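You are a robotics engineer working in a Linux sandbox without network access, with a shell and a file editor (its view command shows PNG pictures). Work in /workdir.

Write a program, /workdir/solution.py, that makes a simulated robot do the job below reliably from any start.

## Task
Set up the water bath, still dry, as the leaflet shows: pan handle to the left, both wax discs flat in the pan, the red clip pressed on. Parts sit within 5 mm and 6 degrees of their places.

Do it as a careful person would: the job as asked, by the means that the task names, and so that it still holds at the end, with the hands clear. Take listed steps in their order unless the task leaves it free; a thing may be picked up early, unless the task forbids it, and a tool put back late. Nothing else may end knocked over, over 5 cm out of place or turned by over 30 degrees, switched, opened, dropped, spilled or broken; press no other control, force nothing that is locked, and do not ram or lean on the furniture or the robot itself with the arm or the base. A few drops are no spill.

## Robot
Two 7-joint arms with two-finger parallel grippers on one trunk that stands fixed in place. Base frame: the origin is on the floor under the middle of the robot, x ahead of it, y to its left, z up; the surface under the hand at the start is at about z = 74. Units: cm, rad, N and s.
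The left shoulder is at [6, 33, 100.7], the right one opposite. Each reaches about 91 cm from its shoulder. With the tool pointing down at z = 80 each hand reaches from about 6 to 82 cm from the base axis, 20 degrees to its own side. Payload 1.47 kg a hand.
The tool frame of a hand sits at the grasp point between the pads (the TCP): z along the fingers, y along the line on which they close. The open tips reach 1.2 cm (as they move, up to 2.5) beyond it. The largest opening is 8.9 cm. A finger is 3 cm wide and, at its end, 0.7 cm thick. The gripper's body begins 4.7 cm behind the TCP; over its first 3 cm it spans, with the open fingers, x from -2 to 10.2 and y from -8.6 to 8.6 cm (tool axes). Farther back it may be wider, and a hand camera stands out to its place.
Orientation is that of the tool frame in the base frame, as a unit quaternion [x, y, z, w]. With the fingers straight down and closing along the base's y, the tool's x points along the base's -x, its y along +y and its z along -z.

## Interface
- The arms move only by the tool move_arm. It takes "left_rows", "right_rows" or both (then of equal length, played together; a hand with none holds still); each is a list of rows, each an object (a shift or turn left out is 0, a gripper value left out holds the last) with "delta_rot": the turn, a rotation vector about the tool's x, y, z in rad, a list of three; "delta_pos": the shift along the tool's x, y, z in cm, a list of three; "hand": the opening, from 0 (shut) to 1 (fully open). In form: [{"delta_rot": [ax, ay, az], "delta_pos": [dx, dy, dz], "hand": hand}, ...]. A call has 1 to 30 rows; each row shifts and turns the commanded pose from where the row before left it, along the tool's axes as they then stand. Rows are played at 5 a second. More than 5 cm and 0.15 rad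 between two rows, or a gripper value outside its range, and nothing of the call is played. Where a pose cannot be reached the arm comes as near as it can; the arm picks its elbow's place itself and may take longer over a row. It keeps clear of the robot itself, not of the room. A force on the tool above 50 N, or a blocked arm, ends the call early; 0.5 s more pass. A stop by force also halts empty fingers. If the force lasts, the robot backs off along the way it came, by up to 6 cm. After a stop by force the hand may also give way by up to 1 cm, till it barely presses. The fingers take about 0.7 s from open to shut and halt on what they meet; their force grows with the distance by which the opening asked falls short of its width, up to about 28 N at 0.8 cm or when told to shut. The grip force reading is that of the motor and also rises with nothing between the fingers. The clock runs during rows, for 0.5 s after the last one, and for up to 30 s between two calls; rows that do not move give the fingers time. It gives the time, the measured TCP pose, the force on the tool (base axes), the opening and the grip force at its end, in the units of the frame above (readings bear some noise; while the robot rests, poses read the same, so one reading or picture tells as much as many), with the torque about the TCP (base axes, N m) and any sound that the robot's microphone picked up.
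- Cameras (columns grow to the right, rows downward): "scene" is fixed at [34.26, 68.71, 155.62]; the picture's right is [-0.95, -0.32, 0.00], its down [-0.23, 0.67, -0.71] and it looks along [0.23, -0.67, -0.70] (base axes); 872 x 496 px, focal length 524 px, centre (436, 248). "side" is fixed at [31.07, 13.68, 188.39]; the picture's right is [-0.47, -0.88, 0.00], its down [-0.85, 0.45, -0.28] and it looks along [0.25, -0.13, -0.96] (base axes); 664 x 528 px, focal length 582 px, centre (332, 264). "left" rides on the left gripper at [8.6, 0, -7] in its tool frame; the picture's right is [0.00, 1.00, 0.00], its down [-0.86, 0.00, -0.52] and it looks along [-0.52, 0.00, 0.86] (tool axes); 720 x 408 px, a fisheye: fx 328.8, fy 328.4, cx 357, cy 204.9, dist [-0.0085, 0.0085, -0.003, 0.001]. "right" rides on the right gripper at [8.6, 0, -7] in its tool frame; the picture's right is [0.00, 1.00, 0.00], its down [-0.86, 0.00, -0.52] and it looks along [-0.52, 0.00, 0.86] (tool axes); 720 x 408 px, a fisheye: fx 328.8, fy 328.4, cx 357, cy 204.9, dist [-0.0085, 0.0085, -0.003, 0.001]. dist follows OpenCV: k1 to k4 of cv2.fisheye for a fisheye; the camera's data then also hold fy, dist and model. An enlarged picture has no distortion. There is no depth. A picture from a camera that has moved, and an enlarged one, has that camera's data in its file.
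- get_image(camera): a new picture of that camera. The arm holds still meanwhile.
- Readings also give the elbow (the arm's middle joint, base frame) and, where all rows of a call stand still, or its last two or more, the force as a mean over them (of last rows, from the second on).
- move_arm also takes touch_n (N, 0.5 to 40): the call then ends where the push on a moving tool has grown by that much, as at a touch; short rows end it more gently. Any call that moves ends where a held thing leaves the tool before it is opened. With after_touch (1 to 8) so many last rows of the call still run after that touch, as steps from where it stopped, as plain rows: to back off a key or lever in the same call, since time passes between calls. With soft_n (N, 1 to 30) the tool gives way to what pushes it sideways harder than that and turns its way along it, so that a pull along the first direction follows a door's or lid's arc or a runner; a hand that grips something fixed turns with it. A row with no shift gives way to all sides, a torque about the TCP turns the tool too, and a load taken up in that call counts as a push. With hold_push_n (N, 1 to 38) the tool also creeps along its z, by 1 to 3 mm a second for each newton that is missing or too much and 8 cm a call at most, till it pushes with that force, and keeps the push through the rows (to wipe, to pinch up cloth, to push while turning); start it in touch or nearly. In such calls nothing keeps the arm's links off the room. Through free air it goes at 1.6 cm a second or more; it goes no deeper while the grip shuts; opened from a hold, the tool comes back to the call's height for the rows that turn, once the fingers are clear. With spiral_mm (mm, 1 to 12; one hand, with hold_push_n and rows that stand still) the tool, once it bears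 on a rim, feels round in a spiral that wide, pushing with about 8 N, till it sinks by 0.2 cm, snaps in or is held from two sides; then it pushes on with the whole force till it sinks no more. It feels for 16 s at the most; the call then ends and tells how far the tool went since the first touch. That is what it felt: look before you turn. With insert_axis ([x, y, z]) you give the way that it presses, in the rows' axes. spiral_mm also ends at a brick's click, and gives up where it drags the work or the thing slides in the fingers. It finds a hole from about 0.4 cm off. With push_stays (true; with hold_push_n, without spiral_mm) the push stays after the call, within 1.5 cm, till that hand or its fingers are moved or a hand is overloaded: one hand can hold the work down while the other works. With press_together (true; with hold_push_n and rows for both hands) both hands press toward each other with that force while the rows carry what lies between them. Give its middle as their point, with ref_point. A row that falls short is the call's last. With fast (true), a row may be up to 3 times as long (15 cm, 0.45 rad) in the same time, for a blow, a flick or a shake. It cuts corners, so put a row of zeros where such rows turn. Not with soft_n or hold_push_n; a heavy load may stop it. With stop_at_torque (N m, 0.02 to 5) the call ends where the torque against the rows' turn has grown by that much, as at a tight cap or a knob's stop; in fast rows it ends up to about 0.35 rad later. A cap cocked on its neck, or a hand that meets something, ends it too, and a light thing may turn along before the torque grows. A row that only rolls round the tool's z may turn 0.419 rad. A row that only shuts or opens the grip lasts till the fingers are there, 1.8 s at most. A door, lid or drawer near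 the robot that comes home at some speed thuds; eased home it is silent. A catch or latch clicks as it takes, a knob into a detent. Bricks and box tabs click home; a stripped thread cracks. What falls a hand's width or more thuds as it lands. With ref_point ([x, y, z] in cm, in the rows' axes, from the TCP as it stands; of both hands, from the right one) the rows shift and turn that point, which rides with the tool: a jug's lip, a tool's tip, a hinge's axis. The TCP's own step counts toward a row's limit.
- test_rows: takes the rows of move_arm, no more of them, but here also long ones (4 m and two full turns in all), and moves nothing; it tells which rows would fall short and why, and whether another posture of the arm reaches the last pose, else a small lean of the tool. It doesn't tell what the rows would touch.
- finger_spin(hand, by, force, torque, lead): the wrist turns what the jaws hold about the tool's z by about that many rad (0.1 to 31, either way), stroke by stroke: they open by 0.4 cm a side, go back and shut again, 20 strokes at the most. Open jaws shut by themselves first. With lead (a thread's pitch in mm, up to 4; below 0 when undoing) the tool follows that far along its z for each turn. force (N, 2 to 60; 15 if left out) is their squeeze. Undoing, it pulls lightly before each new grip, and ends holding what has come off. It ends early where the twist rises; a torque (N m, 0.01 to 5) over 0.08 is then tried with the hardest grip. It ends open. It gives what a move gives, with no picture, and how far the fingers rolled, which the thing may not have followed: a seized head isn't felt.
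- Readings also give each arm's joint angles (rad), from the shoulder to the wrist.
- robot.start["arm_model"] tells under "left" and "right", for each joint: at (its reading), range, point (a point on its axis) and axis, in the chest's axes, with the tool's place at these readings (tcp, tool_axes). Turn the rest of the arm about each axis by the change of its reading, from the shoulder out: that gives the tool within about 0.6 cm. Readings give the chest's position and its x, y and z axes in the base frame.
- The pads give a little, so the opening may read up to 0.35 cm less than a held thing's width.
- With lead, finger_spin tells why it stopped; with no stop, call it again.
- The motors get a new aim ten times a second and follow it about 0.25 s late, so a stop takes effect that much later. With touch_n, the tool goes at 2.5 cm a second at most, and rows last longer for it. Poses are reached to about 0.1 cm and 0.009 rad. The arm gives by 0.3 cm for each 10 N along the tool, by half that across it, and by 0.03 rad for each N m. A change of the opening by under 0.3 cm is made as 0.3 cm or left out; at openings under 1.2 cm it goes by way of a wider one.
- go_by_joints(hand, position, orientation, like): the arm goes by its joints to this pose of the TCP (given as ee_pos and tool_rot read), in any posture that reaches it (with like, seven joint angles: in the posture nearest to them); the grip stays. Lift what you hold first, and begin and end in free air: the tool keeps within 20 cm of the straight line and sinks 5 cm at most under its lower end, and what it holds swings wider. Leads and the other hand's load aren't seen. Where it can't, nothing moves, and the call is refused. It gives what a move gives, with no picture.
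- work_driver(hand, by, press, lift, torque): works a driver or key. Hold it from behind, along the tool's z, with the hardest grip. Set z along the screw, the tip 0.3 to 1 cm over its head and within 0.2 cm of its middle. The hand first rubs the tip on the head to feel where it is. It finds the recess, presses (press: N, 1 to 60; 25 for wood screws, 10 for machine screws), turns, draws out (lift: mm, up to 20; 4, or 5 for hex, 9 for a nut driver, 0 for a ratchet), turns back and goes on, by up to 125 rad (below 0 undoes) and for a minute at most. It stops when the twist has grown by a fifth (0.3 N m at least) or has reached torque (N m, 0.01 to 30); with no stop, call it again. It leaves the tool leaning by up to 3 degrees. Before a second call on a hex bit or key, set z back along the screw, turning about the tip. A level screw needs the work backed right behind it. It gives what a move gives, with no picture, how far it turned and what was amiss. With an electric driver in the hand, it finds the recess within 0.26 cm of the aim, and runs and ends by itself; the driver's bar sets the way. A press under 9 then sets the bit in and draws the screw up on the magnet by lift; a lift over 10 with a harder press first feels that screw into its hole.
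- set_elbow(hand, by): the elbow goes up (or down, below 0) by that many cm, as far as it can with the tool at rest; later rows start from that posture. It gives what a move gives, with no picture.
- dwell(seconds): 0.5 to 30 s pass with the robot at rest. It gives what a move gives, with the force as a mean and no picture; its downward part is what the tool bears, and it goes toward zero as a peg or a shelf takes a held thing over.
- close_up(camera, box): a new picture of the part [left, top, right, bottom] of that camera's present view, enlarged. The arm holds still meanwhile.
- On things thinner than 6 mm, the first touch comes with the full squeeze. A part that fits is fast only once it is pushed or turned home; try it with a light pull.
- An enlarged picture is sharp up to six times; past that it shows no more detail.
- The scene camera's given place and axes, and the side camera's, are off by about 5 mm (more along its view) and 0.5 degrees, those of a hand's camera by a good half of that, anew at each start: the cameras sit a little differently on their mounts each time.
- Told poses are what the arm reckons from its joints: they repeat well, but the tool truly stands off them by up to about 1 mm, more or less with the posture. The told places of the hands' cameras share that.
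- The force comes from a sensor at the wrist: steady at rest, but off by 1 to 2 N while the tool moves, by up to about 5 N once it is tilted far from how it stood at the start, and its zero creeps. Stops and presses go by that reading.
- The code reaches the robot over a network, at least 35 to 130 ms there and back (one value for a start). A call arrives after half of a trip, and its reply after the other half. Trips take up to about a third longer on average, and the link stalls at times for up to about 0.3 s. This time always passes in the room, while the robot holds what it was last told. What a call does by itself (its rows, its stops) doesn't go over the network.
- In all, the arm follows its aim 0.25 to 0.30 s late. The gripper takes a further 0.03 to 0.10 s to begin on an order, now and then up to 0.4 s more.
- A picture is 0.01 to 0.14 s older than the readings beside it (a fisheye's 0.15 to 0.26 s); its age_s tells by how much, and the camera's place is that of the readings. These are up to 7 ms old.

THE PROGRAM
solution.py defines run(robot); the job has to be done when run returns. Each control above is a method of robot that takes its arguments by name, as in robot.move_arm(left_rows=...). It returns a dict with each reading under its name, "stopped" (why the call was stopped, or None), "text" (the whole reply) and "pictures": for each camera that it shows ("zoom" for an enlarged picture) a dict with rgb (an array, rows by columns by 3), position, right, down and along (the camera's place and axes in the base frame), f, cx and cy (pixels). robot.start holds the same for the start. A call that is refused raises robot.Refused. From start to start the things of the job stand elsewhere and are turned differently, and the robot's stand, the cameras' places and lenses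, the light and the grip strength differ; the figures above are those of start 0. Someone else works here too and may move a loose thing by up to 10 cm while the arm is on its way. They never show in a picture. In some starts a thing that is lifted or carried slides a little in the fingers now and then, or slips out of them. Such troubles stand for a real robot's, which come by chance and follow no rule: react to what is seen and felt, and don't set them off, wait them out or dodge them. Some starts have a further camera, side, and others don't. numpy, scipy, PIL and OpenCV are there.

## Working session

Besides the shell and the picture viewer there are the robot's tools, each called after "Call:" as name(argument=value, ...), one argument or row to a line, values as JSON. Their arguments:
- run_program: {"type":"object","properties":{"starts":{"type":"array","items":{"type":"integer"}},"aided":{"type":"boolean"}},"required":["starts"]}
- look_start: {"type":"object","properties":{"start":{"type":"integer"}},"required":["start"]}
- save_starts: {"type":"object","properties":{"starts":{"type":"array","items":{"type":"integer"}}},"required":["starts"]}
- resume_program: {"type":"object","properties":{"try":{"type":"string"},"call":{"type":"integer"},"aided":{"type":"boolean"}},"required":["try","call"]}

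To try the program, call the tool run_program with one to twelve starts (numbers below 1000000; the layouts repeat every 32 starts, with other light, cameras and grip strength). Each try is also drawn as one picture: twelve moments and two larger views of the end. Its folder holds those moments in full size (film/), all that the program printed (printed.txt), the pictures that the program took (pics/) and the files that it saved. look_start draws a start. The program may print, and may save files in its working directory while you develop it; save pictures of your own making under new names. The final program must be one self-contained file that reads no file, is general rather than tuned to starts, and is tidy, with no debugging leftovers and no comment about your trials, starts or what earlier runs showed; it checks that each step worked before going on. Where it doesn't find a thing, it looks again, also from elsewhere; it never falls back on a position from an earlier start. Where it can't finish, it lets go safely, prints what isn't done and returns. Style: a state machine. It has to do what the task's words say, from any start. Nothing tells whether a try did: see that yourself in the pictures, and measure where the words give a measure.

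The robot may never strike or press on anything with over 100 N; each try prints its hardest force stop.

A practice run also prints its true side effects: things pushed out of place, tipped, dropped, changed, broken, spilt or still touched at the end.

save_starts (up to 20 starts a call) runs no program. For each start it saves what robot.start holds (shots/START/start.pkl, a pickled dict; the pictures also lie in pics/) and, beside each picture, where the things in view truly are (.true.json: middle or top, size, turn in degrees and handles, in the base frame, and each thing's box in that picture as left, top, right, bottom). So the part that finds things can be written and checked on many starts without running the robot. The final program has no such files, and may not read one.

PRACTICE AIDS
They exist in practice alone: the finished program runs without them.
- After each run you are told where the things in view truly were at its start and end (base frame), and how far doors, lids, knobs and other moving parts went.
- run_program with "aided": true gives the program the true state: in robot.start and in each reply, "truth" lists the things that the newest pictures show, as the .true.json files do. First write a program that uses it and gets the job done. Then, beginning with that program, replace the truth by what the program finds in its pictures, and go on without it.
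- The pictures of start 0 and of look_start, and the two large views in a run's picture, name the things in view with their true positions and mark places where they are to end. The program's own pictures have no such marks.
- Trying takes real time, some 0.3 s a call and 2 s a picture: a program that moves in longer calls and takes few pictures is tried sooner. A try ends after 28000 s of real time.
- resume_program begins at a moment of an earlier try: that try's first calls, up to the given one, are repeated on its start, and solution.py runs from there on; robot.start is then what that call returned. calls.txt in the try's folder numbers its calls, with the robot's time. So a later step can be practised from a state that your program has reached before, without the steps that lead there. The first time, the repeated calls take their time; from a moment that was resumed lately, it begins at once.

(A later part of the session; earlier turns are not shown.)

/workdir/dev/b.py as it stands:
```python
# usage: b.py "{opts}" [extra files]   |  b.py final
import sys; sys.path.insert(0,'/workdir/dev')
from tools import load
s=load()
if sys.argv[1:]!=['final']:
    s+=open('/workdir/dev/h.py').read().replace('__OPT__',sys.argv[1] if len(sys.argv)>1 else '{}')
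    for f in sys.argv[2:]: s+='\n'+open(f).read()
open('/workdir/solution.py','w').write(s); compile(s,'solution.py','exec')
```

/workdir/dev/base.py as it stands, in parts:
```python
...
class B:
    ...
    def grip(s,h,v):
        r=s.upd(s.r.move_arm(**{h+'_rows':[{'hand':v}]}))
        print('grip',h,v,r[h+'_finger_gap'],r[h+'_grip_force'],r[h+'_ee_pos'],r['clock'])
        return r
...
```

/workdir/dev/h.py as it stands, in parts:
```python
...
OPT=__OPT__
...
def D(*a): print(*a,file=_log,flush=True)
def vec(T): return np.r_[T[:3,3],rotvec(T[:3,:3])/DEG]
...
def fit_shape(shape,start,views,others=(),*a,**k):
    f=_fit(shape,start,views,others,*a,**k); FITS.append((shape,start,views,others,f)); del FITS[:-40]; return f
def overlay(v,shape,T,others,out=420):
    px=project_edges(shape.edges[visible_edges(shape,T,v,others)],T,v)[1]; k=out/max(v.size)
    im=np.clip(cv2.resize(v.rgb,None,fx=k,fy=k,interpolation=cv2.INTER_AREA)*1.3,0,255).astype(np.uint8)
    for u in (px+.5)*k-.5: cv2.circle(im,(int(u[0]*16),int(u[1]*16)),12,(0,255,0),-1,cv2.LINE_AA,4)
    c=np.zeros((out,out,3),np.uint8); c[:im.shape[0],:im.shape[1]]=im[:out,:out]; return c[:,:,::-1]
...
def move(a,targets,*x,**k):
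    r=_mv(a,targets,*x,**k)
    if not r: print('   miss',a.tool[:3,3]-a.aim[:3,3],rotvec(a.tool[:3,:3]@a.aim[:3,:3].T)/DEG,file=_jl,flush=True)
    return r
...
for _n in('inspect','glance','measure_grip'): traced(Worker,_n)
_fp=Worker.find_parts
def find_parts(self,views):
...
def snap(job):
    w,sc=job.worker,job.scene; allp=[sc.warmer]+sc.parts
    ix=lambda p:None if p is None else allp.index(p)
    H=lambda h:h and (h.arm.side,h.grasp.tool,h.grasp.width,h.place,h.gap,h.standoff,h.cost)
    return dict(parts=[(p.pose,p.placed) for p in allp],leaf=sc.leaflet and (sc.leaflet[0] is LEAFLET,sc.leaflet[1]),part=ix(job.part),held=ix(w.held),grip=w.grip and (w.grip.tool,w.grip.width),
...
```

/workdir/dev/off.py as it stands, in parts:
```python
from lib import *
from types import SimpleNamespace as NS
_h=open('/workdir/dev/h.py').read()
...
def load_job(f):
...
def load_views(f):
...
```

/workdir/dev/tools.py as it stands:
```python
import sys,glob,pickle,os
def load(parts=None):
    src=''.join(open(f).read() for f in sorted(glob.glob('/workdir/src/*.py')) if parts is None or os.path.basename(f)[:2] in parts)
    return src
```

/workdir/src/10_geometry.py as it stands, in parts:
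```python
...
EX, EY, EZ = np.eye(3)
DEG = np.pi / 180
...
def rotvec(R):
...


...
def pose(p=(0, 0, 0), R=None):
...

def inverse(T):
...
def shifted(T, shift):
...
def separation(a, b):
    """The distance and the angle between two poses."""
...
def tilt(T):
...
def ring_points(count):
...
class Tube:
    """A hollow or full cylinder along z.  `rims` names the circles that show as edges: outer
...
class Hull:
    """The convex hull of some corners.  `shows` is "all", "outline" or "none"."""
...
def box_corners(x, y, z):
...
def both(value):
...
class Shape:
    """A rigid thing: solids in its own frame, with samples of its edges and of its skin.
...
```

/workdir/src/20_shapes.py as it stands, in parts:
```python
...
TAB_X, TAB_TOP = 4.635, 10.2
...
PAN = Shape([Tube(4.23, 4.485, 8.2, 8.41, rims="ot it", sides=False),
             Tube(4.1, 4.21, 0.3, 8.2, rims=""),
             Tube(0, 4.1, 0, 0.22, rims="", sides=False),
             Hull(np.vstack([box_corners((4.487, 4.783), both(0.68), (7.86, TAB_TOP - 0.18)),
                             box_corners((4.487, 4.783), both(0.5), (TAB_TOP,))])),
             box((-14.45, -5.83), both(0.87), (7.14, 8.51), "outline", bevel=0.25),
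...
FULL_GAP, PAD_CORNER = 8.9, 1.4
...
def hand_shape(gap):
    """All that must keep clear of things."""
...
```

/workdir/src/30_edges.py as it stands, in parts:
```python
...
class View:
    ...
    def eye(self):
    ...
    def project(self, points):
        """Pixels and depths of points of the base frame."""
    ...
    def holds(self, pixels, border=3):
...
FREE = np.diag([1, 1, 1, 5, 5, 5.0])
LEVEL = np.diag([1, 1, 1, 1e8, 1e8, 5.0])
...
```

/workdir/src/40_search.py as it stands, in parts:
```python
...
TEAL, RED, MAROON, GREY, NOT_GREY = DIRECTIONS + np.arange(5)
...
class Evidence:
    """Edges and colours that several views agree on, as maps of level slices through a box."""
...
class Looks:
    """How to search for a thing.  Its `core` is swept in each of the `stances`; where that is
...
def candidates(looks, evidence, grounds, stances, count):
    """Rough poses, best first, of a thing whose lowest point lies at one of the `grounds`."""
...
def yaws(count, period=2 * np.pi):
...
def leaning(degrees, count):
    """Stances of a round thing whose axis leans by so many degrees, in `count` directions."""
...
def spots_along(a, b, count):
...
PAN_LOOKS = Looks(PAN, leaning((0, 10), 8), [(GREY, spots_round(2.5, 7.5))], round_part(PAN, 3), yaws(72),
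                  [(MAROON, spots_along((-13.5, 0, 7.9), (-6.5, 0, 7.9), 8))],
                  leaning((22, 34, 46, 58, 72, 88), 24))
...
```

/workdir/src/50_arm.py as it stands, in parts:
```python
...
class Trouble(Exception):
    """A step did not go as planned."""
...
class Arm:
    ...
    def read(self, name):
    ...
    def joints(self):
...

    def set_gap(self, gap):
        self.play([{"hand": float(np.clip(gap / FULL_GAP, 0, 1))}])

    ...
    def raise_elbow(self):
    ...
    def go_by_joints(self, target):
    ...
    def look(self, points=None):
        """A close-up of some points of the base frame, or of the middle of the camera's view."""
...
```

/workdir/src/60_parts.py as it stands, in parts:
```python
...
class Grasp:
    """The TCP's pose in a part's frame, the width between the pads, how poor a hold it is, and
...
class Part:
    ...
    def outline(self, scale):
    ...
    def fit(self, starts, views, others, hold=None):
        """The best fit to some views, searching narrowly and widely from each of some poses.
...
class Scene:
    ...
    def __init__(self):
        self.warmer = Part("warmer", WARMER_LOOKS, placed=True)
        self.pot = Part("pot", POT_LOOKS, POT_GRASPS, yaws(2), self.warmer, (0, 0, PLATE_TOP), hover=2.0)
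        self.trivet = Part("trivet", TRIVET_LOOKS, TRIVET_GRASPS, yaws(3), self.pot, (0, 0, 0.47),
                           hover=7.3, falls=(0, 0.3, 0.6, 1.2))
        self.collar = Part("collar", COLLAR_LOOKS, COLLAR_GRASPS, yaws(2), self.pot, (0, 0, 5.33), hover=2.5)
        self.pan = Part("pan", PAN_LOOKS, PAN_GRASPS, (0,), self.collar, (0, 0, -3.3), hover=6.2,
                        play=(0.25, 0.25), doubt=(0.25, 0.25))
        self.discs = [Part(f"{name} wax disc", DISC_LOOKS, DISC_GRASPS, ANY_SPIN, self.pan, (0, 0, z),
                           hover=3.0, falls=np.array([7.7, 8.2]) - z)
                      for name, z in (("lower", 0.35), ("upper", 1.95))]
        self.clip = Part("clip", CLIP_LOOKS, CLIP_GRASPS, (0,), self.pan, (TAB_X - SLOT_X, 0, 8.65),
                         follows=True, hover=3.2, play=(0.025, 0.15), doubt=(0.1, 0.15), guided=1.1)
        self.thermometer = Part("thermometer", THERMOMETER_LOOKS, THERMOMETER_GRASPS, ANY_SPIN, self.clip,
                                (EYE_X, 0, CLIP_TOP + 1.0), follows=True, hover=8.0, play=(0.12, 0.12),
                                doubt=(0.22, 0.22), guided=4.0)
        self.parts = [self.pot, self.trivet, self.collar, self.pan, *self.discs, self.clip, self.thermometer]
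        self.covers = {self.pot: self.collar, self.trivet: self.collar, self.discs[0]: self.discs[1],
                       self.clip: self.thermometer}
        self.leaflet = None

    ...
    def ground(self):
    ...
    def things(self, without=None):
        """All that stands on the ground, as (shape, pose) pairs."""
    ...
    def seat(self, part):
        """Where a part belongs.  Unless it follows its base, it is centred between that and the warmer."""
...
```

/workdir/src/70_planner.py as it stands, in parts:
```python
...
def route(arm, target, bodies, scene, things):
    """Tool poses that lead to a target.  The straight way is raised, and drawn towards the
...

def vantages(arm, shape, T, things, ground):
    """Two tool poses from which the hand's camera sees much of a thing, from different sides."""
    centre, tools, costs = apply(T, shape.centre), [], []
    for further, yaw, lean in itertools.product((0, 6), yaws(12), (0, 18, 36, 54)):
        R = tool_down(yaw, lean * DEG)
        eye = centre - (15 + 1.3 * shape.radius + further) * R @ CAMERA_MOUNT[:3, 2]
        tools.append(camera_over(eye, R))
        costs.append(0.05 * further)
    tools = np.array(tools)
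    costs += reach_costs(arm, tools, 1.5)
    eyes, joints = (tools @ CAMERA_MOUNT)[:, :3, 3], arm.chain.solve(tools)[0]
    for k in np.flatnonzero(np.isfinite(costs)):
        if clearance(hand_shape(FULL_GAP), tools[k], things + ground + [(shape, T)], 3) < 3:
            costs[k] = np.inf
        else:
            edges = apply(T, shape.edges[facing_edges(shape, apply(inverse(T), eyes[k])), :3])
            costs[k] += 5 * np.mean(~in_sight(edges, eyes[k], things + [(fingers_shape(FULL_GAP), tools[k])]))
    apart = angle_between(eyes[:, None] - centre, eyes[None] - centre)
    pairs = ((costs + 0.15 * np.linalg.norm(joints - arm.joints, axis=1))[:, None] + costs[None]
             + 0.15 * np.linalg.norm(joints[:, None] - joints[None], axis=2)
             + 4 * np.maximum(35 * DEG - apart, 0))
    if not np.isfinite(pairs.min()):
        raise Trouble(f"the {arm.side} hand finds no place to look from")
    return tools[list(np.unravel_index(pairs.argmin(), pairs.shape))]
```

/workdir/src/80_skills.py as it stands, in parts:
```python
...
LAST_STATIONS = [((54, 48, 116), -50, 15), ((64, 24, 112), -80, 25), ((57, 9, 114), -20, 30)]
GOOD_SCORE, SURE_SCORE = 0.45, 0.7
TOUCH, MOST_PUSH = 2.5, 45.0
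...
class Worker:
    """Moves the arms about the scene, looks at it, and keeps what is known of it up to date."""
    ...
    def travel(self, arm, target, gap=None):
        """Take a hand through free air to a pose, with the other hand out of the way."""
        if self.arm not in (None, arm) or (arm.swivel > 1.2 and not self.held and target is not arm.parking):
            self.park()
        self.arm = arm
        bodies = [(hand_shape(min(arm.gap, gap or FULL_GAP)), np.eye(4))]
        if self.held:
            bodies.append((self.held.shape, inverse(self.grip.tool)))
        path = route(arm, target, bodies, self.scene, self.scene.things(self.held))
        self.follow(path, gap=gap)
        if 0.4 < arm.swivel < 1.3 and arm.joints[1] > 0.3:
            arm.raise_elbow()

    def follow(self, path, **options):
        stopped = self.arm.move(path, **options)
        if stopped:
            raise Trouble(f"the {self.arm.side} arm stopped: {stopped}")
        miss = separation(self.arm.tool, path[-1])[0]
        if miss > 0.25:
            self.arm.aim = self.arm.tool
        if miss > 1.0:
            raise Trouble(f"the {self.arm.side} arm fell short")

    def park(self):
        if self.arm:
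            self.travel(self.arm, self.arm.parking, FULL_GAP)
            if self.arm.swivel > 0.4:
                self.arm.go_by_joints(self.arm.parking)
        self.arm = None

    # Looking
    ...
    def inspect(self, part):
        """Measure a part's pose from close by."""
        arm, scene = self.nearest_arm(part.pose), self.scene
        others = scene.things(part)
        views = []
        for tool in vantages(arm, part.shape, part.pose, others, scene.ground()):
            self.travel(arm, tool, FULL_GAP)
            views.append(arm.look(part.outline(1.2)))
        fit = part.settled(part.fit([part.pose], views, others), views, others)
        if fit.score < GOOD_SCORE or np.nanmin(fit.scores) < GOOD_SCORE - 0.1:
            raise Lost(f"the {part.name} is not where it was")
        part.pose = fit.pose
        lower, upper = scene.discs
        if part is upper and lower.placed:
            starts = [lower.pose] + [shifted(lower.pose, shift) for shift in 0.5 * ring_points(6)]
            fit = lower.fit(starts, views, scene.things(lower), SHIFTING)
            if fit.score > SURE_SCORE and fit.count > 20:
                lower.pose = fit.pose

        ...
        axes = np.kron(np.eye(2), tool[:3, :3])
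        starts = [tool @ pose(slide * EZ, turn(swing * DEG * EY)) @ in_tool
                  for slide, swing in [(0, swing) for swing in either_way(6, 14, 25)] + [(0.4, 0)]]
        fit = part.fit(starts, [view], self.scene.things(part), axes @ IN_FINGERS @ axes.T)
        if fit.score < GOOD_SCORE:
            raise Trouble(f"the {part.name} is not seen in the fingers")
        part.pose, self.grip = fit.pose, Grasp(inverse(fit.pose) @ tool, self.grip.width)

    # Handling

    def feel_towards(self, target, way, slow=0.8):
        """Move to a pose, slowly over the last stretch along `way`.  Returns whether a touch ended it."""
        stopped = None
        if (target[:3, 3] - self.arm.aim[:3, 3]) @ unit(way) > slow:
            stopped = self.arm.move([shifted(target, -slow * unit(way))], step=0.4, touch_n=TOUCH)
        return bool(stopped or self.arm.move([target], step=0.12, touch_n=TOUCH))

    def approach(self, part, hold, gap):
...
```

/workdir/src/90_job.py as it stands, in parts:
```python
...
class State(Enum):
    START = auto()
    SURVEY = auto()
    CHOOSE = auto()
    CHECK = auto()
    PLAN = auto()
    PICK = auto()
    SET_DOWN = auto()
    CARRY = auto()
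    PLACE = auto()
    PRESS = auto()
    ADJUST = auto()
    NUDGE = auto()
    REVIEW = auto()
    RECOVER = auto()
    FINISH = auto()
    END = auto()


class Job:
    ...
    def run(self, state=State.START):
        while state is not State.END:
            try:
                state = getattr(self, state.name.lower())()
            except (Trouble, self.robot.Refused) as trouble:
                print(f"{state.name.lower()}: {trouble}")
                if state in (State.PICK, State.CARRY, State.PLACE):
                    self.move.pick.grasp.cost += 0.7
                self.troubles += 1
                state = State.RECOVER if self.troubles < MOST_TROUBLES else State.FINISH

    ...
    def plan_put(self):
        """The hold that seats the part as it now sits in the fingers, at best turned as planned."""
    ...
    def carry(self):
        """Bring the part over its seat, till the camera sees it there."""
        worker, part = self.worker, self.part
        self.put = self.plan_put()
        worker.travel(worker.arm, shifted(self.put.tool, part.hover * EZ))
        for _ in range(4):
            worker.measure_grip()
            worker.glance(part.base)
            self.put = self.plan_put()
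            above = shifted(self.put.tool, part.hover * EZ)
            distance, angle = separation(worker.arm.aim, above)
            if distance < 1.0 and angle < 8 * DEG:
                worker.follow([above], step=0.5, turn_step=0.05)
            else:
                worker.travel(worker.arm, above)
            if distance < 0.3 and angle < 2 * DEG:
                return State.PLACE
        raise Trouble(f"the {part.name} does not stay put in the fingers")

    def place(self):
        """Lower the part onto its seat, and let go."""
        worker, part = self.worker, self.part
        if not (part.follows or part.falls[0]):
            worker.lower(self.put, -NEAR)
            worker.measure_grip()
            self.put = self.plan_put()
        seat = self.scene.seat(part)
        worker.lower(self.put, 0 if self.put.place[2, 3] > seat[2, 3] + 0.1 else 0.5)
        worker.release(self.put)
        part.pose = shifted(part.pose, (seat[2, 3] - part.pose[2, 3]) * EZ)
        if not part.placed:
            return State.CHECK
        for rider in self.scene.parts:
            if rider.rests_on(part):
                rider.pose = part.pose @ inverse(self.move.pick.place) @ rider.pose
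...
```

```bash
cd /workdir; cat > tmp/e3.py <<'E'
import sys,re; sys.path.insert(0,'dev'); from ed import sub
sub('50','''    def set_gap(self, gap):''','''    def follow(self, path, **options):
        """Go through poses in free air, and make sure of having arrived."""
        stopped = self.move(path, **options)
        if stopped:
            raise Trouble(f"the {self.side} arm {stopped}")
        miss = separation(self.tool, path[-1])[0]
        if miss > 0.25:
            self.aim = self.tool
        if miss > 1.0:
            raise Trouble(f"the {self.side} arm fell short")

    def set_gap(self, gap):''')
sub('80','''        self.arm = arm
        bodies = [(hand_shape(min(arm.gap, gap or FULL_GAP)), np.eye(4))]
        if self.held:
            bodies.append((self.held.shape, inverse(self.grip.tool)))
        path = route(arm, target, bodies, self.scene, self.scene.things(self.held))
        self.follow(path, gap=gap)
        if 0.4 < arm.swivel < 1.3 and arm.joints[1] > 0.3:
            arm.raise_elbow()

    def follow(self, path, **options):
        stopped = self.arm.move(path, **options)
        if stopped:
            raise Trouble(f"the {self.arm.side} arm stopped: {stopped}")
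        miss = separation(self.arm.tool, path[-1])[0]
        if miss > 0.25:
            self.arm.aim = self.arm.tool
        if miss > 1.0:
            raise Trouble(f"the {self.arm.side} arm fell short")

    def park(self):
        if self.arm:
            self.travel(self.arm, self.arm.parking, FULL_GAP)
            if self.arm.swivel > 0.4:
                self.arm.go_by_joints(self.arm.parking)
        self.arm = None
''','''        self.arm = arm
        load = [(self.held.shape, inverse(self.grip.tool))] if self.held else []
        self.steer(arm, target, self.scene.things(self.held), gap, load)

    def steer(self, arm, target, things, gap, load=()):
        bodies = [(hand_shape(min(arm.gap, gap or FULL_GAP)), np.eye(4)), *load]
        arm.follow(route(arm, target, bodies, self.scene, things), gap=gap)
        if target is arm.parking and arm.swivel > 0.4:
            arm.go_by_joints(target)
        elif 0.4 < arm.swivel < 1.3 and arm.joints[1] > 0.3:
            arm.raise_elbow()

    def park(self):
        if self.arm:
            self.steer(self.arm, self.arm.parking, self.scene.things(), FULL_GAP)
        self.arm = None
''')
sub('80','''(arm.swivel > 1.2 and not self.held and target is not arm.parking)''','''(arm.swivel > 1.2 and not self.held)''')
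sub('80','''    # Handling
''','''    def watch(self):
        """With the other hand's camera, see from the side how the held part stands over its base."""
        holder, part, scene = self.arm, self.held, self.scene
        watcher = next(arm for arm in self.arms if arm is not holder)
        part.pose = holder.tool @ inverse(self.grip.tool)
        hand, views = [(hand_shape(holder.gap), holder.tool)], []
        points = np.vstack([part.outline(1.4), scene.seat(part)[:3, 3] + 2.5 * ring_points(8) - 3 * EZ])
        try:
            for tool in vantages(watcher, part.shape, part.pose, scene.things(part) + hand, scene.ground(), SIDE_VIEWS):
                self.steer(watcher, tool, scene.things() + hand, FULL_GAP)
                views.append(watcher.look(points))
        finally:
            self.steer(watcher, watcher.parking, scene.things() + hand, FULL_GAP)
        fits = [thing.fit([thing.pose], views, scene.things(thing) + hand, hold)
                for thing, hold in ((part, FREE), (part.base, LEVEL))]
        if min(fit.score for fit in fits) < GOOD_SCORE:
            raise Trouble(f"the {part.name} is not seen over the {part.base.name}")
        part.pose, part.base.pose = (fit.pose for fit in fits)
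        self.grip = Grasp(inverse(part.pose) @ holder.tool, self.grip.width)

    # Handling
''')
sub('80','vantages(arm, part.shape, part.pose, others, scene.ground())','vantages(arm, part.shape, part.pose, others, scene.ground(), TOP_VIEWS)')
sub('80','GOOD_SCORE, SURE_SCORE','TOP_VIEWS, SIDE_VIEWS = (0, 18, 36, 54), (-36, -24, -12)\nGOOD_SCORE, SURE_SCORE')
sub('70','''def vantages(arm, shape, T, things, ground):
    """Two tool poses from which the hand's camera sees much of a thing, from different sides."""''','''def vantages(arm, shape, T, things, ground, leans):
    """Two tool poses from which the hand's camera sees much of a thing, from different sides."""''')
sub('70','itertools.product((0, 6), yaws(12), (0, 18, 36, 54))','itertools.product((0, 6), yaws(12), leans)')
for n in('80','90'):
    import glob; f=glob.glob(f'src/{n}*')[0]; s=open(f).read()
    s=s.replace('self.follow(','self.arm.follow(').replace('worker.follow(','worker.arm.follow('); open(f,'w').write(s)
sub('90','''            if distance < 0.3 and angle < 2 * DEG:
                return State.PLACE
        raise Trouble(f"the {part.name} does not stay put in the fingers")
''','''            if distance < 0.3 and angle < 2 * DEG:
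                return State.ALIGN if part.follows else State.PLACE
        raise Trouble(f"the {part.name} does not stay put in the fingers")

    def align(self):
        """Line a close-fitting part up with its base, as the other hand's camera sees them."""
        worker = self.worker
        for _ in range(3):
            worker.watch()
            self.put = self.plan_put()
            above = shifted(self.put.tool, self.part.hover * EZ)
            distance, angle = separation(worker.arm.aim, above)
            if distance > 2.0 or angle > 15 * DEG:
                return State.CARRY
            worker.arm.follow([above], step=0.5, turn_step=0.05)
            if distance < 0.5 and angle < 3 * DEG:
                return State.PLACE
        raise Trouble(f"the {self.part.name} does not stay put in the fingers")
''')
sub('90','''    PLACE = auto()''','''    ALIGN = auto()
    PLACE = auto()''')
sub('90','(State.PICK, State.CARRY, State.PLACE)','(State.PICK, State.CARRY, State.ALIGN, State.PLACE)')
sub('60','''follows=True, hover=8.0, play=(0.12, 0.12),
                                doubt=(0.22, 0.22), guided=4.0)''','''follows=True, hover=8.0, play=(0.12, 0.12),
                                doubt=(0.12, 0.12), guided=4.0)''')
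s=open('dev/h.py').read()
s=s.replace("_fp=Worker.find_parts",'''_w=Worker.watch
def watch(self):
    FITS.clear(); part=self.held; b0=part.base.pose; p0=self.arm.tool@inverse(self.grip.tool)
    try: return _w(self)
    finally:
        ims=[]
        for p,T0_ in((part,p0),(part.base,b0)):
            mine=[x for x in FITS if x[0] is p.shape]
            if mine:
                sh,st,vs,oth,ft=min(mine,key=lambda x:separation(x[4].pose,p.pose)[0])
                D(f'  #{ROBOT.n} watch {p.name}',round(float(ft.score),2),np.array(ft.scores),ft.count,'d',np.r_[ft.pose[:3,3]-T0_[:3,3],rotvec(ft.pose[:3,:3]@T0_[:3,:3].T)/DEG],f'spread {ft.spread:.3f}',[v.eye.round(0) for v in vs] if p is part else '')
                ims.append(np.hstack([overlay(v,sh,ft.pose,oth) for v in vs]))
        if ims:
            cv2.imwrite(f'v{ROBOT.n:03d}_watch_{part.name[:5].strip()}.jpg',np.vstack(ims))
            if OPT.get('views'): pickle.dump(dict(part=part.name,start=p0,base=b0,hand=self.arm.tool,hgap=self.arm.gap,views=[dict(rgb=v.rgb,f=v.f,cx=v.centre[0]+.5,cy=v.centre[1]+.5,camera=v.camera,tool=v.covers[0][1]) for v in vs],gap=FULL_GAP,scene=snap(JOB)),open(f'v{ROBOT.n:03d}_watch.pkl','wb'))
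Worker.watch=watch
_fp=Worker.find_parts''')
open('dev/h.py','w').write(s)
E
python3 tmp/e3.py; ls runs/036_start2 | grep -E 's(3[0-9][0-9]|4[5-9][0-9]|29[0-9])_' | tr '\n' ' '; python3 dev/b.py "{'views':1,'resume':'/workdir/runs/036_start2/s469_PLACE.pkl','state':'ALIGN','set':{'MOST_TROUBLES':2}}"
```

```text
s290_CARRY.pkl s297_PLACE.pkl s304_CHECK.pkl s311_PRESS.pkl s334_REVIEW.pkl s361_CHECK.pkl s361_CHOOSE.pkl s368_PLAN.pkl s368_RECOVER.pkl s369_SURVEY.pkl s388_REVIEW.pkl s458_CARRY.pkl s469_PLACE.pkl 
```

Call:
resume_program(
  try="036_start2",
  call=469,
)

```text
start 2: the program ran to its end; ended at 936 s after 60 calls; force stops 0; side effects: none; picture: runs/037_start2/film.png
truly, at the start (base frame, cm): enamel pot middle [73.2, 41.7, 78.3], turned 170.0 degrees; trivet middle [54.0, 41.3, 76.1], turned -140.0 degrees; steam collar middle [77.2, -25.5, 76.7], turned -151.0 degrees; melting pan middle [55.0, -22.5, 80.4], turned 7.0 degrees; wax disc middle [51.3, 9.8, 76.1], turned -71.0 degrees; wax disc middle [59.9, 22.9, 76.1], turned 3.0 degrees; dial thermometer middle [74.5, 27.0, 77.2], turned 53.0 degrees; thermometer clip middle [65.2, -5.2, 76.4], turned 17.0 degrees; wax warmer middle [67.4, 8.0, 78.2], turned -90.0 degrees; yellow work board middle [67.0, 8.0, 76.9], turned -90.0 degrees
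truly, at the end (base frame, cm): enamel pot middle [68.1, 8.0, 84.1], turned 90.0 degrees; trivet middle [68.1, 6.6, 82.3], turned -89.0 degrees; steam collar middle [68.1, 8.0, 87.8], turned -90.0 degrees; melting pan middle [68.1, 12.8, 88.2], turned -89.0 degrees; wax disc middle [68.0, 7.8, 84.3], turned 111.0 degrees; wax disc middle [68.1, 8.0, 85.9], turned 7.0 degrees; dial thermometer middle [68.2, 5.0, 91.7], turned 25.0 degrees; thermometer clip middle [68.2, 4.3, 92.8], turned -89.0 degrees
The water bath is set up.
```

```bash
cd /workdir; cut -c1-220 runs/037_start2/dev.txt; ls runs/037_start2/*watch*.jpg
```

```text
#469 t0 w0 cpu1 ALIGN thermometer
  #476 watch thermometer 0.76 [0.77 0.75] 263 d [-0.1  -0.15  0.08 -3.31 -0.6  -0.01] spread 0.076 [array([ 68., -14., 108.]), array([ 59., -11., 108.])]
  #476 watch clip 0.74 [0.77 0.73] 414 d [-0.06  0.03  0.01  0.   -0.    0.12] spread 0.020 
  #484 watch thermometer 0.78 [0.77 0.79] 267 d [ 0.03  0.02  0.07 -0.21  0.03 -0.  ] spread 0.028 [array([ 68., -14., 108.]), array([ 58., -11., 108.])]
  #484 watch clip 0.74 [0.76 0.73] 414 d [ 0.01 -0.    0.04  0.   -0.   -0.17] spread 0.020 
#485 t856 w31 cpu2 PLACE thermometer
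   #488 move_arm stop: stopped in row 7 (left hand): touch [] [-0.6  1.2  1.4]
#491 t875 w59 cpu2 CHECK thermometer
  #499 inspect thermometer 0.88 [0.88 0.87] 203 d [ 0.04  0.1  -0.07 -2.29  0.09  0.  ] at [68.16  5.05 94.97] tilt 2.0 hd -75.8
  err [ 0.08  0.15 -0.07] [0.18 1.97]
#499 t890 w68 cpu3 CHOOSE thermometer
#499 t890 w68 cpu3 REVIEW thermometer
  #506 inspect collar 0.85 [0.86 0.85] 323 d [ 0.   -0.08 -0.01 -0.   -0.   -0.05] at [68.01  7.89 86.4 ] tilt 0.0 hd 90.1
  #513 inspect pan 0.7 [0.67 0.74] 691 d [ 0.11 -0.08 -0.08 -0.   -0.    1.47] at [68.14  7.94 83.04] tilt 0.0 hd -89.1
  #520 inspect upper wax disc 0.97 [0.97 0.97] 200 d [ 0.05 -0.12 -0.04 -0.    0.   -0.  ] at [68.02  7.87 85.07] tilt 0.0 hd -0.3
  #527 inspect thermometer 0.86 [0.83 0.88] 204 d [ 0.02 -0.02 -0.03 -0.16 -0.05  0.  ] at [68.17  5.03 94.94] tilt 2.1 hd -75.8
#527 t930 w96 cpu6 CHOOSE thermometer
#527 t930 w96 cpu6 FINISH thermometer
  * FINAL pot:0.11/0.2 tri:0.09/0.4 col:0.12/0.1 pan:0.16/0.9 low:0.22/0.0 upp:0.14/0.0 cli:0.25/1.4 the:0.21/2.1
end #529 t936 w99
runs/037_start2/v476_watch_therm.jpg
runs/037_start2/v484_watch_therm.jpg
```

View /workdir/runs/037_start2/v476_watch_therm.jpg

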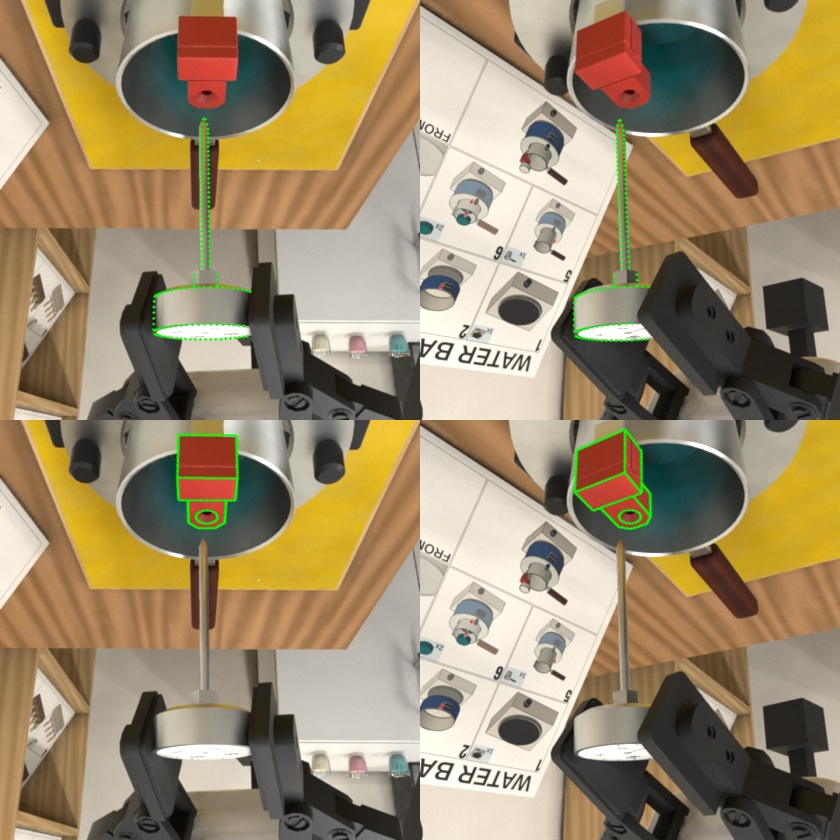

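```bash
cd /workdir; ls runs/036_start6/survey*; grep -n -A12 "PICK pan" runs/036_start6/dev.txt | cut -c1-200 | head -16; awk '$1>=192 && $1<=200 {printf "%s pos %.2f %.2f %.2f gap %.2f F %.1f %.1f %.1f\n",$1,$3,$4,$5,$(NF-3),$(NF-2),$(NF-1),$NF}' runs/036_start6/joints.txt; cat > tmp/p5.py <<'E'
import sys,time,glob; sys.path.insert(0,'dev')
from off import *
f=sorted(glob.glob('runs/036_start6/survey*'))[0]; d=load_views(f); V=d['V']
c=np.array([65.1,-16,78.4]); ims=[]
for v in V:
    p,z=v.project(c)
    if v.holds(p,20):
        r=int(v.f*14/z); M=np.array([[200/r,0,200-200/r*p[0]],[0,200/r,200-200/r*p[1]]]); ims.append(cv2.warpAffine(v.rgb,M,(400,400))); print(v.eye)
cv2.imwrite('tmp/a.jpg',np.hstack(ims[:3])[:,:,::-1])
E
python3 tmp/p5.py
```

```text
runs/036_start6/survey221.pkl
runs/036_start6/survey240.pkl
runs/036_start6/survey270.pkl
runs/036_start6/survey289.pkl
runs/036_start6/survey319.pkl
runs/036_start6/survey339.pkl
76:#189 t346 w336 cpu43 PICK pan
77-  #193 glance pan 0.57 [0.57] 404 d [-0.08 -0.05 -0.   -0.    0.   -0.23] at [ 56.34 -15.99  75.42] tilt 0.0 hd 76.6
78-   #195 move_arm stop:  ['heard: thud'] [0.  0.3 0.3]
79-  !! Lost('the fingers missed the pan') [(array([ 0.49,  0.87,  0.35,  0.95, -0.02,  1.42, -1.86]), array([ 54.45, -12.26,  91.43]))]
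80-#199 t367 w348 cpu43 RECOVER pan
81-#200 t369 w349 cpu44 SURVEY pan
82-  leaf True cal [(np.True_, array([-0.24, -0.03, -0.12,  0.16,  0.09, -0.05])), (np.True_, array([ 0.08, -0.06,  0.55,  0.  , -0.01,  0.09]))] ['pan']
83-#240 t448 w433 cpu80 REVIEW pan
84-  #248 inspect collar 0.85 [0.88 0.82] 543 d [-0.01 -0.01 -0.03  0.    0.   -0.  ] at [67.87 13.08 86.35] tilt 0.0 hd 89.5
85-#248 t485 w452 cpu81 CHOOSE pan
86-  !! Lost('the pan is not in sight') [(array([ 0.23,  0.56,  0.2 ,  1.13, -0.11,  1.47, -2.2 ]), array([ 64.22,  10.97, 101.99]))]
87-#248 t485 w452 cpu81 RECOVER pan
88-#249 t486 w452 cpu81 SURVEY pan
194 pos 54.44 -12.23 91.50 gap 2.27 F 0.2 -0.3 0.1
195 pos 54.42 -12.26 84.75 gap 2.27 F 0.0 0.3 0.3
196 pos 54.41 -12.26 83.94 gap 2.27 F 0.1 0.0 0.3
197 pos 54.40 -12.26 83.94 gap 0.00 F 0.0 -0.2 -0.1
198 pos 54.40 -12.26 83.93 gap 2.27 F 0.2 -0.3 0.1
199 pos 54.43 -12.26 91.56 gap 2.27 F 0.3 -0.3 0.5
200 pos 54.41 -12.28 95.47 gap 2.27 F 0.0 -0.1 0.7
[ 66.435  13.294 124.97 ]
[ 66.197 -40.054 124.209]
[ 66.349 -13.073 124.289]
[ 69.097  13.287 117.404]
[ 58.991  18.181 114.39 ]
```

View /workdir/tmp/a.jpg

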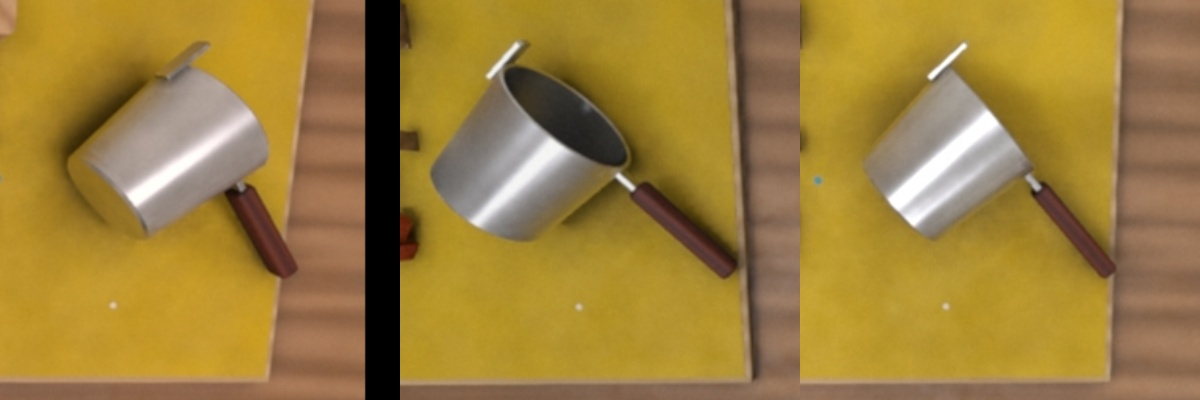

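```bash
cd /workdir; cat > tmp/p6.py <<'E'
import sys,time,glob; sys.path.insert(0,'dev')
from off import *
f=sorted(glob.glob('runs/036_start6/survey*'))[1]; d=load_views(f); V=d['V']
c=np.array([65.1,-16,78.4]); V=[v for v in V if v.holds(v.project(c)[0],40)]; print(len(V))
def mk(r0,r1=4.21):
    s=PAN.solids
    return Shape([s[0],Tube(r0-.2,r0-.1,.3,8.2,rims="",sides=False),s[3],s[4],s[5]],0.25,marks=[Hull(np.vstack([r0*ring_points(48),r1*ring_points(48)+8.2*EZ]),"outline")])
best=None; sh=mk(3.4)
# brute force
ev=Evidence(V,(50,-32,72),(82,0,88))
L=Looks(sh,leaning((84,),48),[(GREY,spots_along((0,0,1),(0,0,7),5))],Shape(sh.solids[:2],.25,sh.marks),yaws(72),PAN_LOOKS.spun_paint)
for T in candidates(L,ev,(75.3,),L.stances,3):
    ft=fit_shape(sh,T,V,(),(.5,.35,.25,.15,.1)); print(ft.score,vec(ft.pose),tilt(ft.pose)/DEG)
    if best is None or ft.score>best.score: best=ft
for r0 in (3.0,3.1,3.2,3.3,3.4,3.5,3.6):
  print(r0,[round(float(fit_shape(mk(r0,r1),best.pose,V,(),(.2,.1,.05)).score),3) for r1 in (4.15,4.25,4.35,4.45)])
cv2.imwrite('tmp/a.jpg',np.hstack([overlay(v,[(sh,best.pose)],out=450,pad=10) for v in V[:3]])[:,:,::-1])
pickle.dump(best.pose,open('tmp/panpose.pkl','wb'))
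E
python3 tmp/p6.py
```

```text
8
0.5044436331705886 [64.947 -8.993 79.69  89.021 20.818 44.85 ] 88.35437736619551
0.22011388955811897 [  65.569  -15.788   78.683 -108.892  -35.486  -98.328] 94.52562571103005
0.23061544005000092 [ 71.998  -9.625  80.404  25.788 -84.211  28.081] 86.92451014733241
3.0 [0.504, 0.507, 0.511, 0.531]
3.1 [0.511, 0.511, 0.511, 0.542]
3.2 [0.51, 0.49, 0.517, 0.544]
3.3 [0.515, 0.509, 0.535, 0.56]
3.4 [0.52, 0.512, 0.545, 0.575]
3.5 [0.531, 0.523, 0.547, 0.584]
3.6 [0.554, 0.562, 0.572, 0.599]
```

View /workdir/tmp/a.jpg

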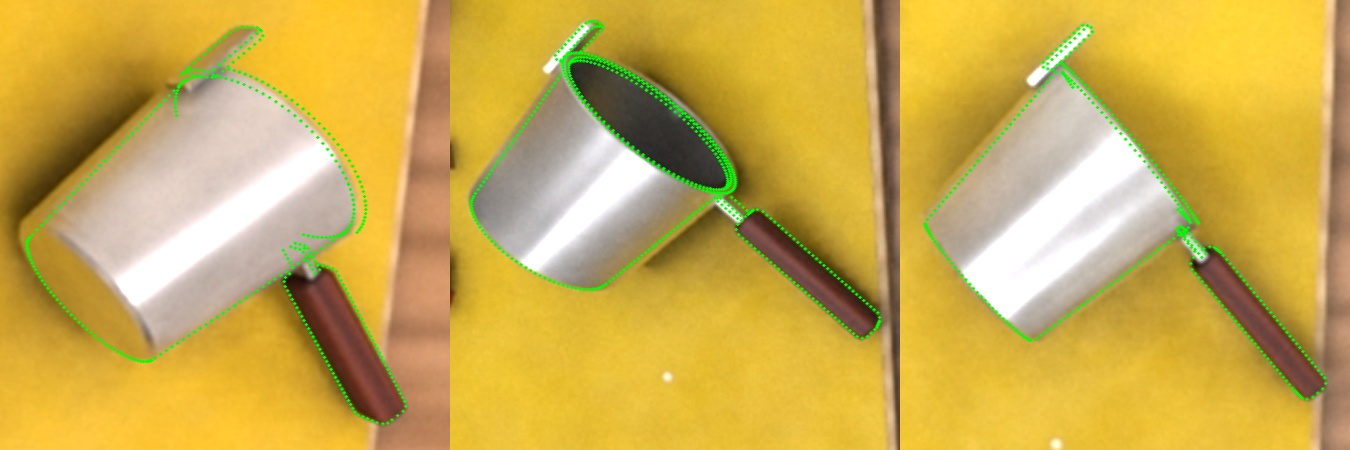

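```bash
cd /workdir; ls runs/*/v*insp_pan.pkl 2>/dev/null | head; cat > tmp/p7.py <<'E'
import sys,time,glob; sys.path.insert(0,'dev')
from off import *
f=sorted(glob.glob('runs/036_start6/survey*'))[1]; d=load_views(f); V=d['V']
c=np.array([65.1,-16,78.4]); V=[v for v in V if v.holds(v.project(c)[0],40)]
def mk(r0,r1=4.21):
    s=PAN.solids
    return Shape([s[0],Tube(r0-.2,r0-.1,.3,8.2,rims="",sides=False),s[3],s[4],s[5]],0.25,marks=[Hull(np.vstack([r0*ring_points(48),r1*ring_points(48)+8.2*EZ]),"outline")])
T=pickle.load(open('tmp/panpose.pkl','rb'))
for r0 in (3.6,3.7,3.8,3.9,4.0,4.1,4.2):
  print(r0,[round(float(fit_shape(mk(r0,r1),T,V,(),(.2,.1,.05)).score),3) for r1 in (4.25,4.35,4.45,4.55)])
sh=mk(3.9,4.45); ft=fit_shape(sh,T,V,(),(.2,.1,.05))
print(fit_shape(PAN,T,V,(),(.2,.1,.05)).score)
cv2.imwrite('tmp/a.jpg',np.hstack([overlay(v,[(sh,ft.pose)],out=450,pad=10) for v in V[4:7]])[:,:,::-1])
E
python3 tmp/p7.py; ls runs/036_start7/v*insp_pan*
```

```text
runs/009_start0/v141_insp_pan.pkl
runs/009_start0/v166_insp_pan.pkl
runs/015_start0/v175_insp_pan.pkl
runs/015_start0/v200_insp_pan.pkl
runs/017_start2/v198_insp_pan.pkl
runs/017_start2/v228_insp_pan.pkl
runs/017_start5/v144_insp_pan.pkl
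runs/017_start5/v170_insp_pan.pkl
runs/025_start5/v432_insp_pan.pkl
runs/025_start5/v510_insp_pan.pkl
3.6 [0.562, 0.572, 0.599, 0.629]
3.7 [0.575, 0.592, 0.624, 0.643]
3.8 [0.58, 0.597, 0.617, 0.621]
3.9 [0.569, 0.579, 0.587, 0.585]
4.0 [0.551, 0.555, 0.558, 0.561]
4.1 [0.535, 0.533, 0.537, 0.542]
4.2 [0.529, 0.522, 0.526, 0.527]
0.6282259071019128
runs/036_start7/v179_insp_pan.jpg
runs/036_start7/v179_insp_pan.pkl
runs/036_start7/v209_insp_pan.jpg
runs/036_start7/v209_insp_pan.pkl
runs/036_start7/v301_insp_pan.jpg
runs/036_start7/v301_insp_pan.pkl
runs/036_start7/v389_insp_pan.jpg
runs/036_start7/v389_insp_pan.pkl
runs/036_start7/v501_insp_pan.jpg
runs/036_start7/v501_insp_pan.pkl
runs/036_start7/v547_insp_pan.jpg
runs/036_start7/v547_insp_pan.pkl
```

View /workdir/tmp/a.jpg

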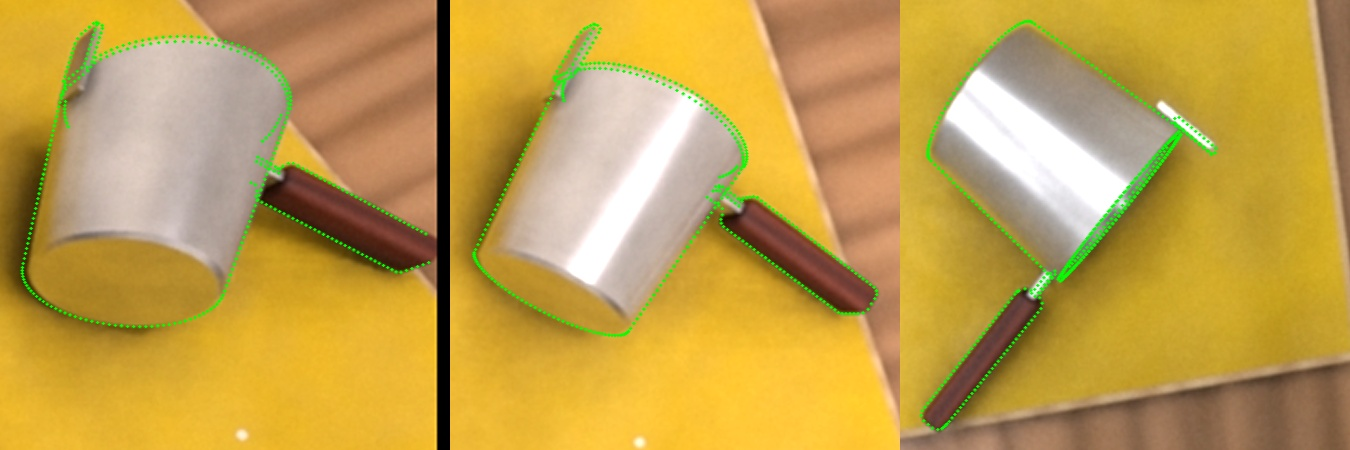

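```bash
cd /workdir; cat > tmp/p8.py <<'E'
import sys,time,glob; sys.path.insert(0,'dev')
from off import *
def mk(r0=3.7,r1=4.5,ri=4.23,rf=3.5,zf=.27,h=8.41,tz=7.2):
    s=PAN.solids
    k=(r1-r0)/h
    wall=[Tube(r0+k*z-.12,r0+k*z-.02,z,z+2,rims="",sides=False) for z in (.3,2.3,4.3,6.2)]
    tab=Hull(np.vstack([box_corners((4.487, 4.783), both(0.68), (tz, TAB_TOP - 0.18)),box_corners((4.487, 4.783), both(0.5), (TAB_TOP,))]))
    return Shape([Tube(ri,r1,h-.2,h,rims="ot it",sides=False),Tube(0,r0-.05,0,.22,rims="",sides=False),*wall,tab,s[4],s[5]],0.25,
       marks=[Hull(np.vstack([r0*ring_points(48),r1*ring_points(48)+h*EZ]),"outline"),Tube(rf,5,zf,1,rims="ib",sides=False)])
if __name__=='__main__':
  ims=[]
  for f in ['runs/036_start7/v179_insp_pan.pkl','runs/036_start7/v209_insp_pan.pkl']:
    d=load_views(f); V=d['V']; sh=mk()
    ft=fit_shape(sh,d['pose'],V,(),(.2,.1,.05,.03)); print(ft.score,vec(ft.pose)-vec(d['pose']))
    ims.append(np.hstack([overlay(v,[(sh,ft.pose)],out=640,pad=10) for v in V]))
  cv2.imwrite('tmp/a.jpg',np.vstack(ims[:1])[:,:,::-1])
E
python3 tmp/p8.py
```

```text
0.757814316083241 [ 0.036 -0.007  0.007  0.161 -0.217  0.015]
0.7195316209485498 [ 0.021 -0.019  0.009  0.018 -0.23  -0.009]
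```

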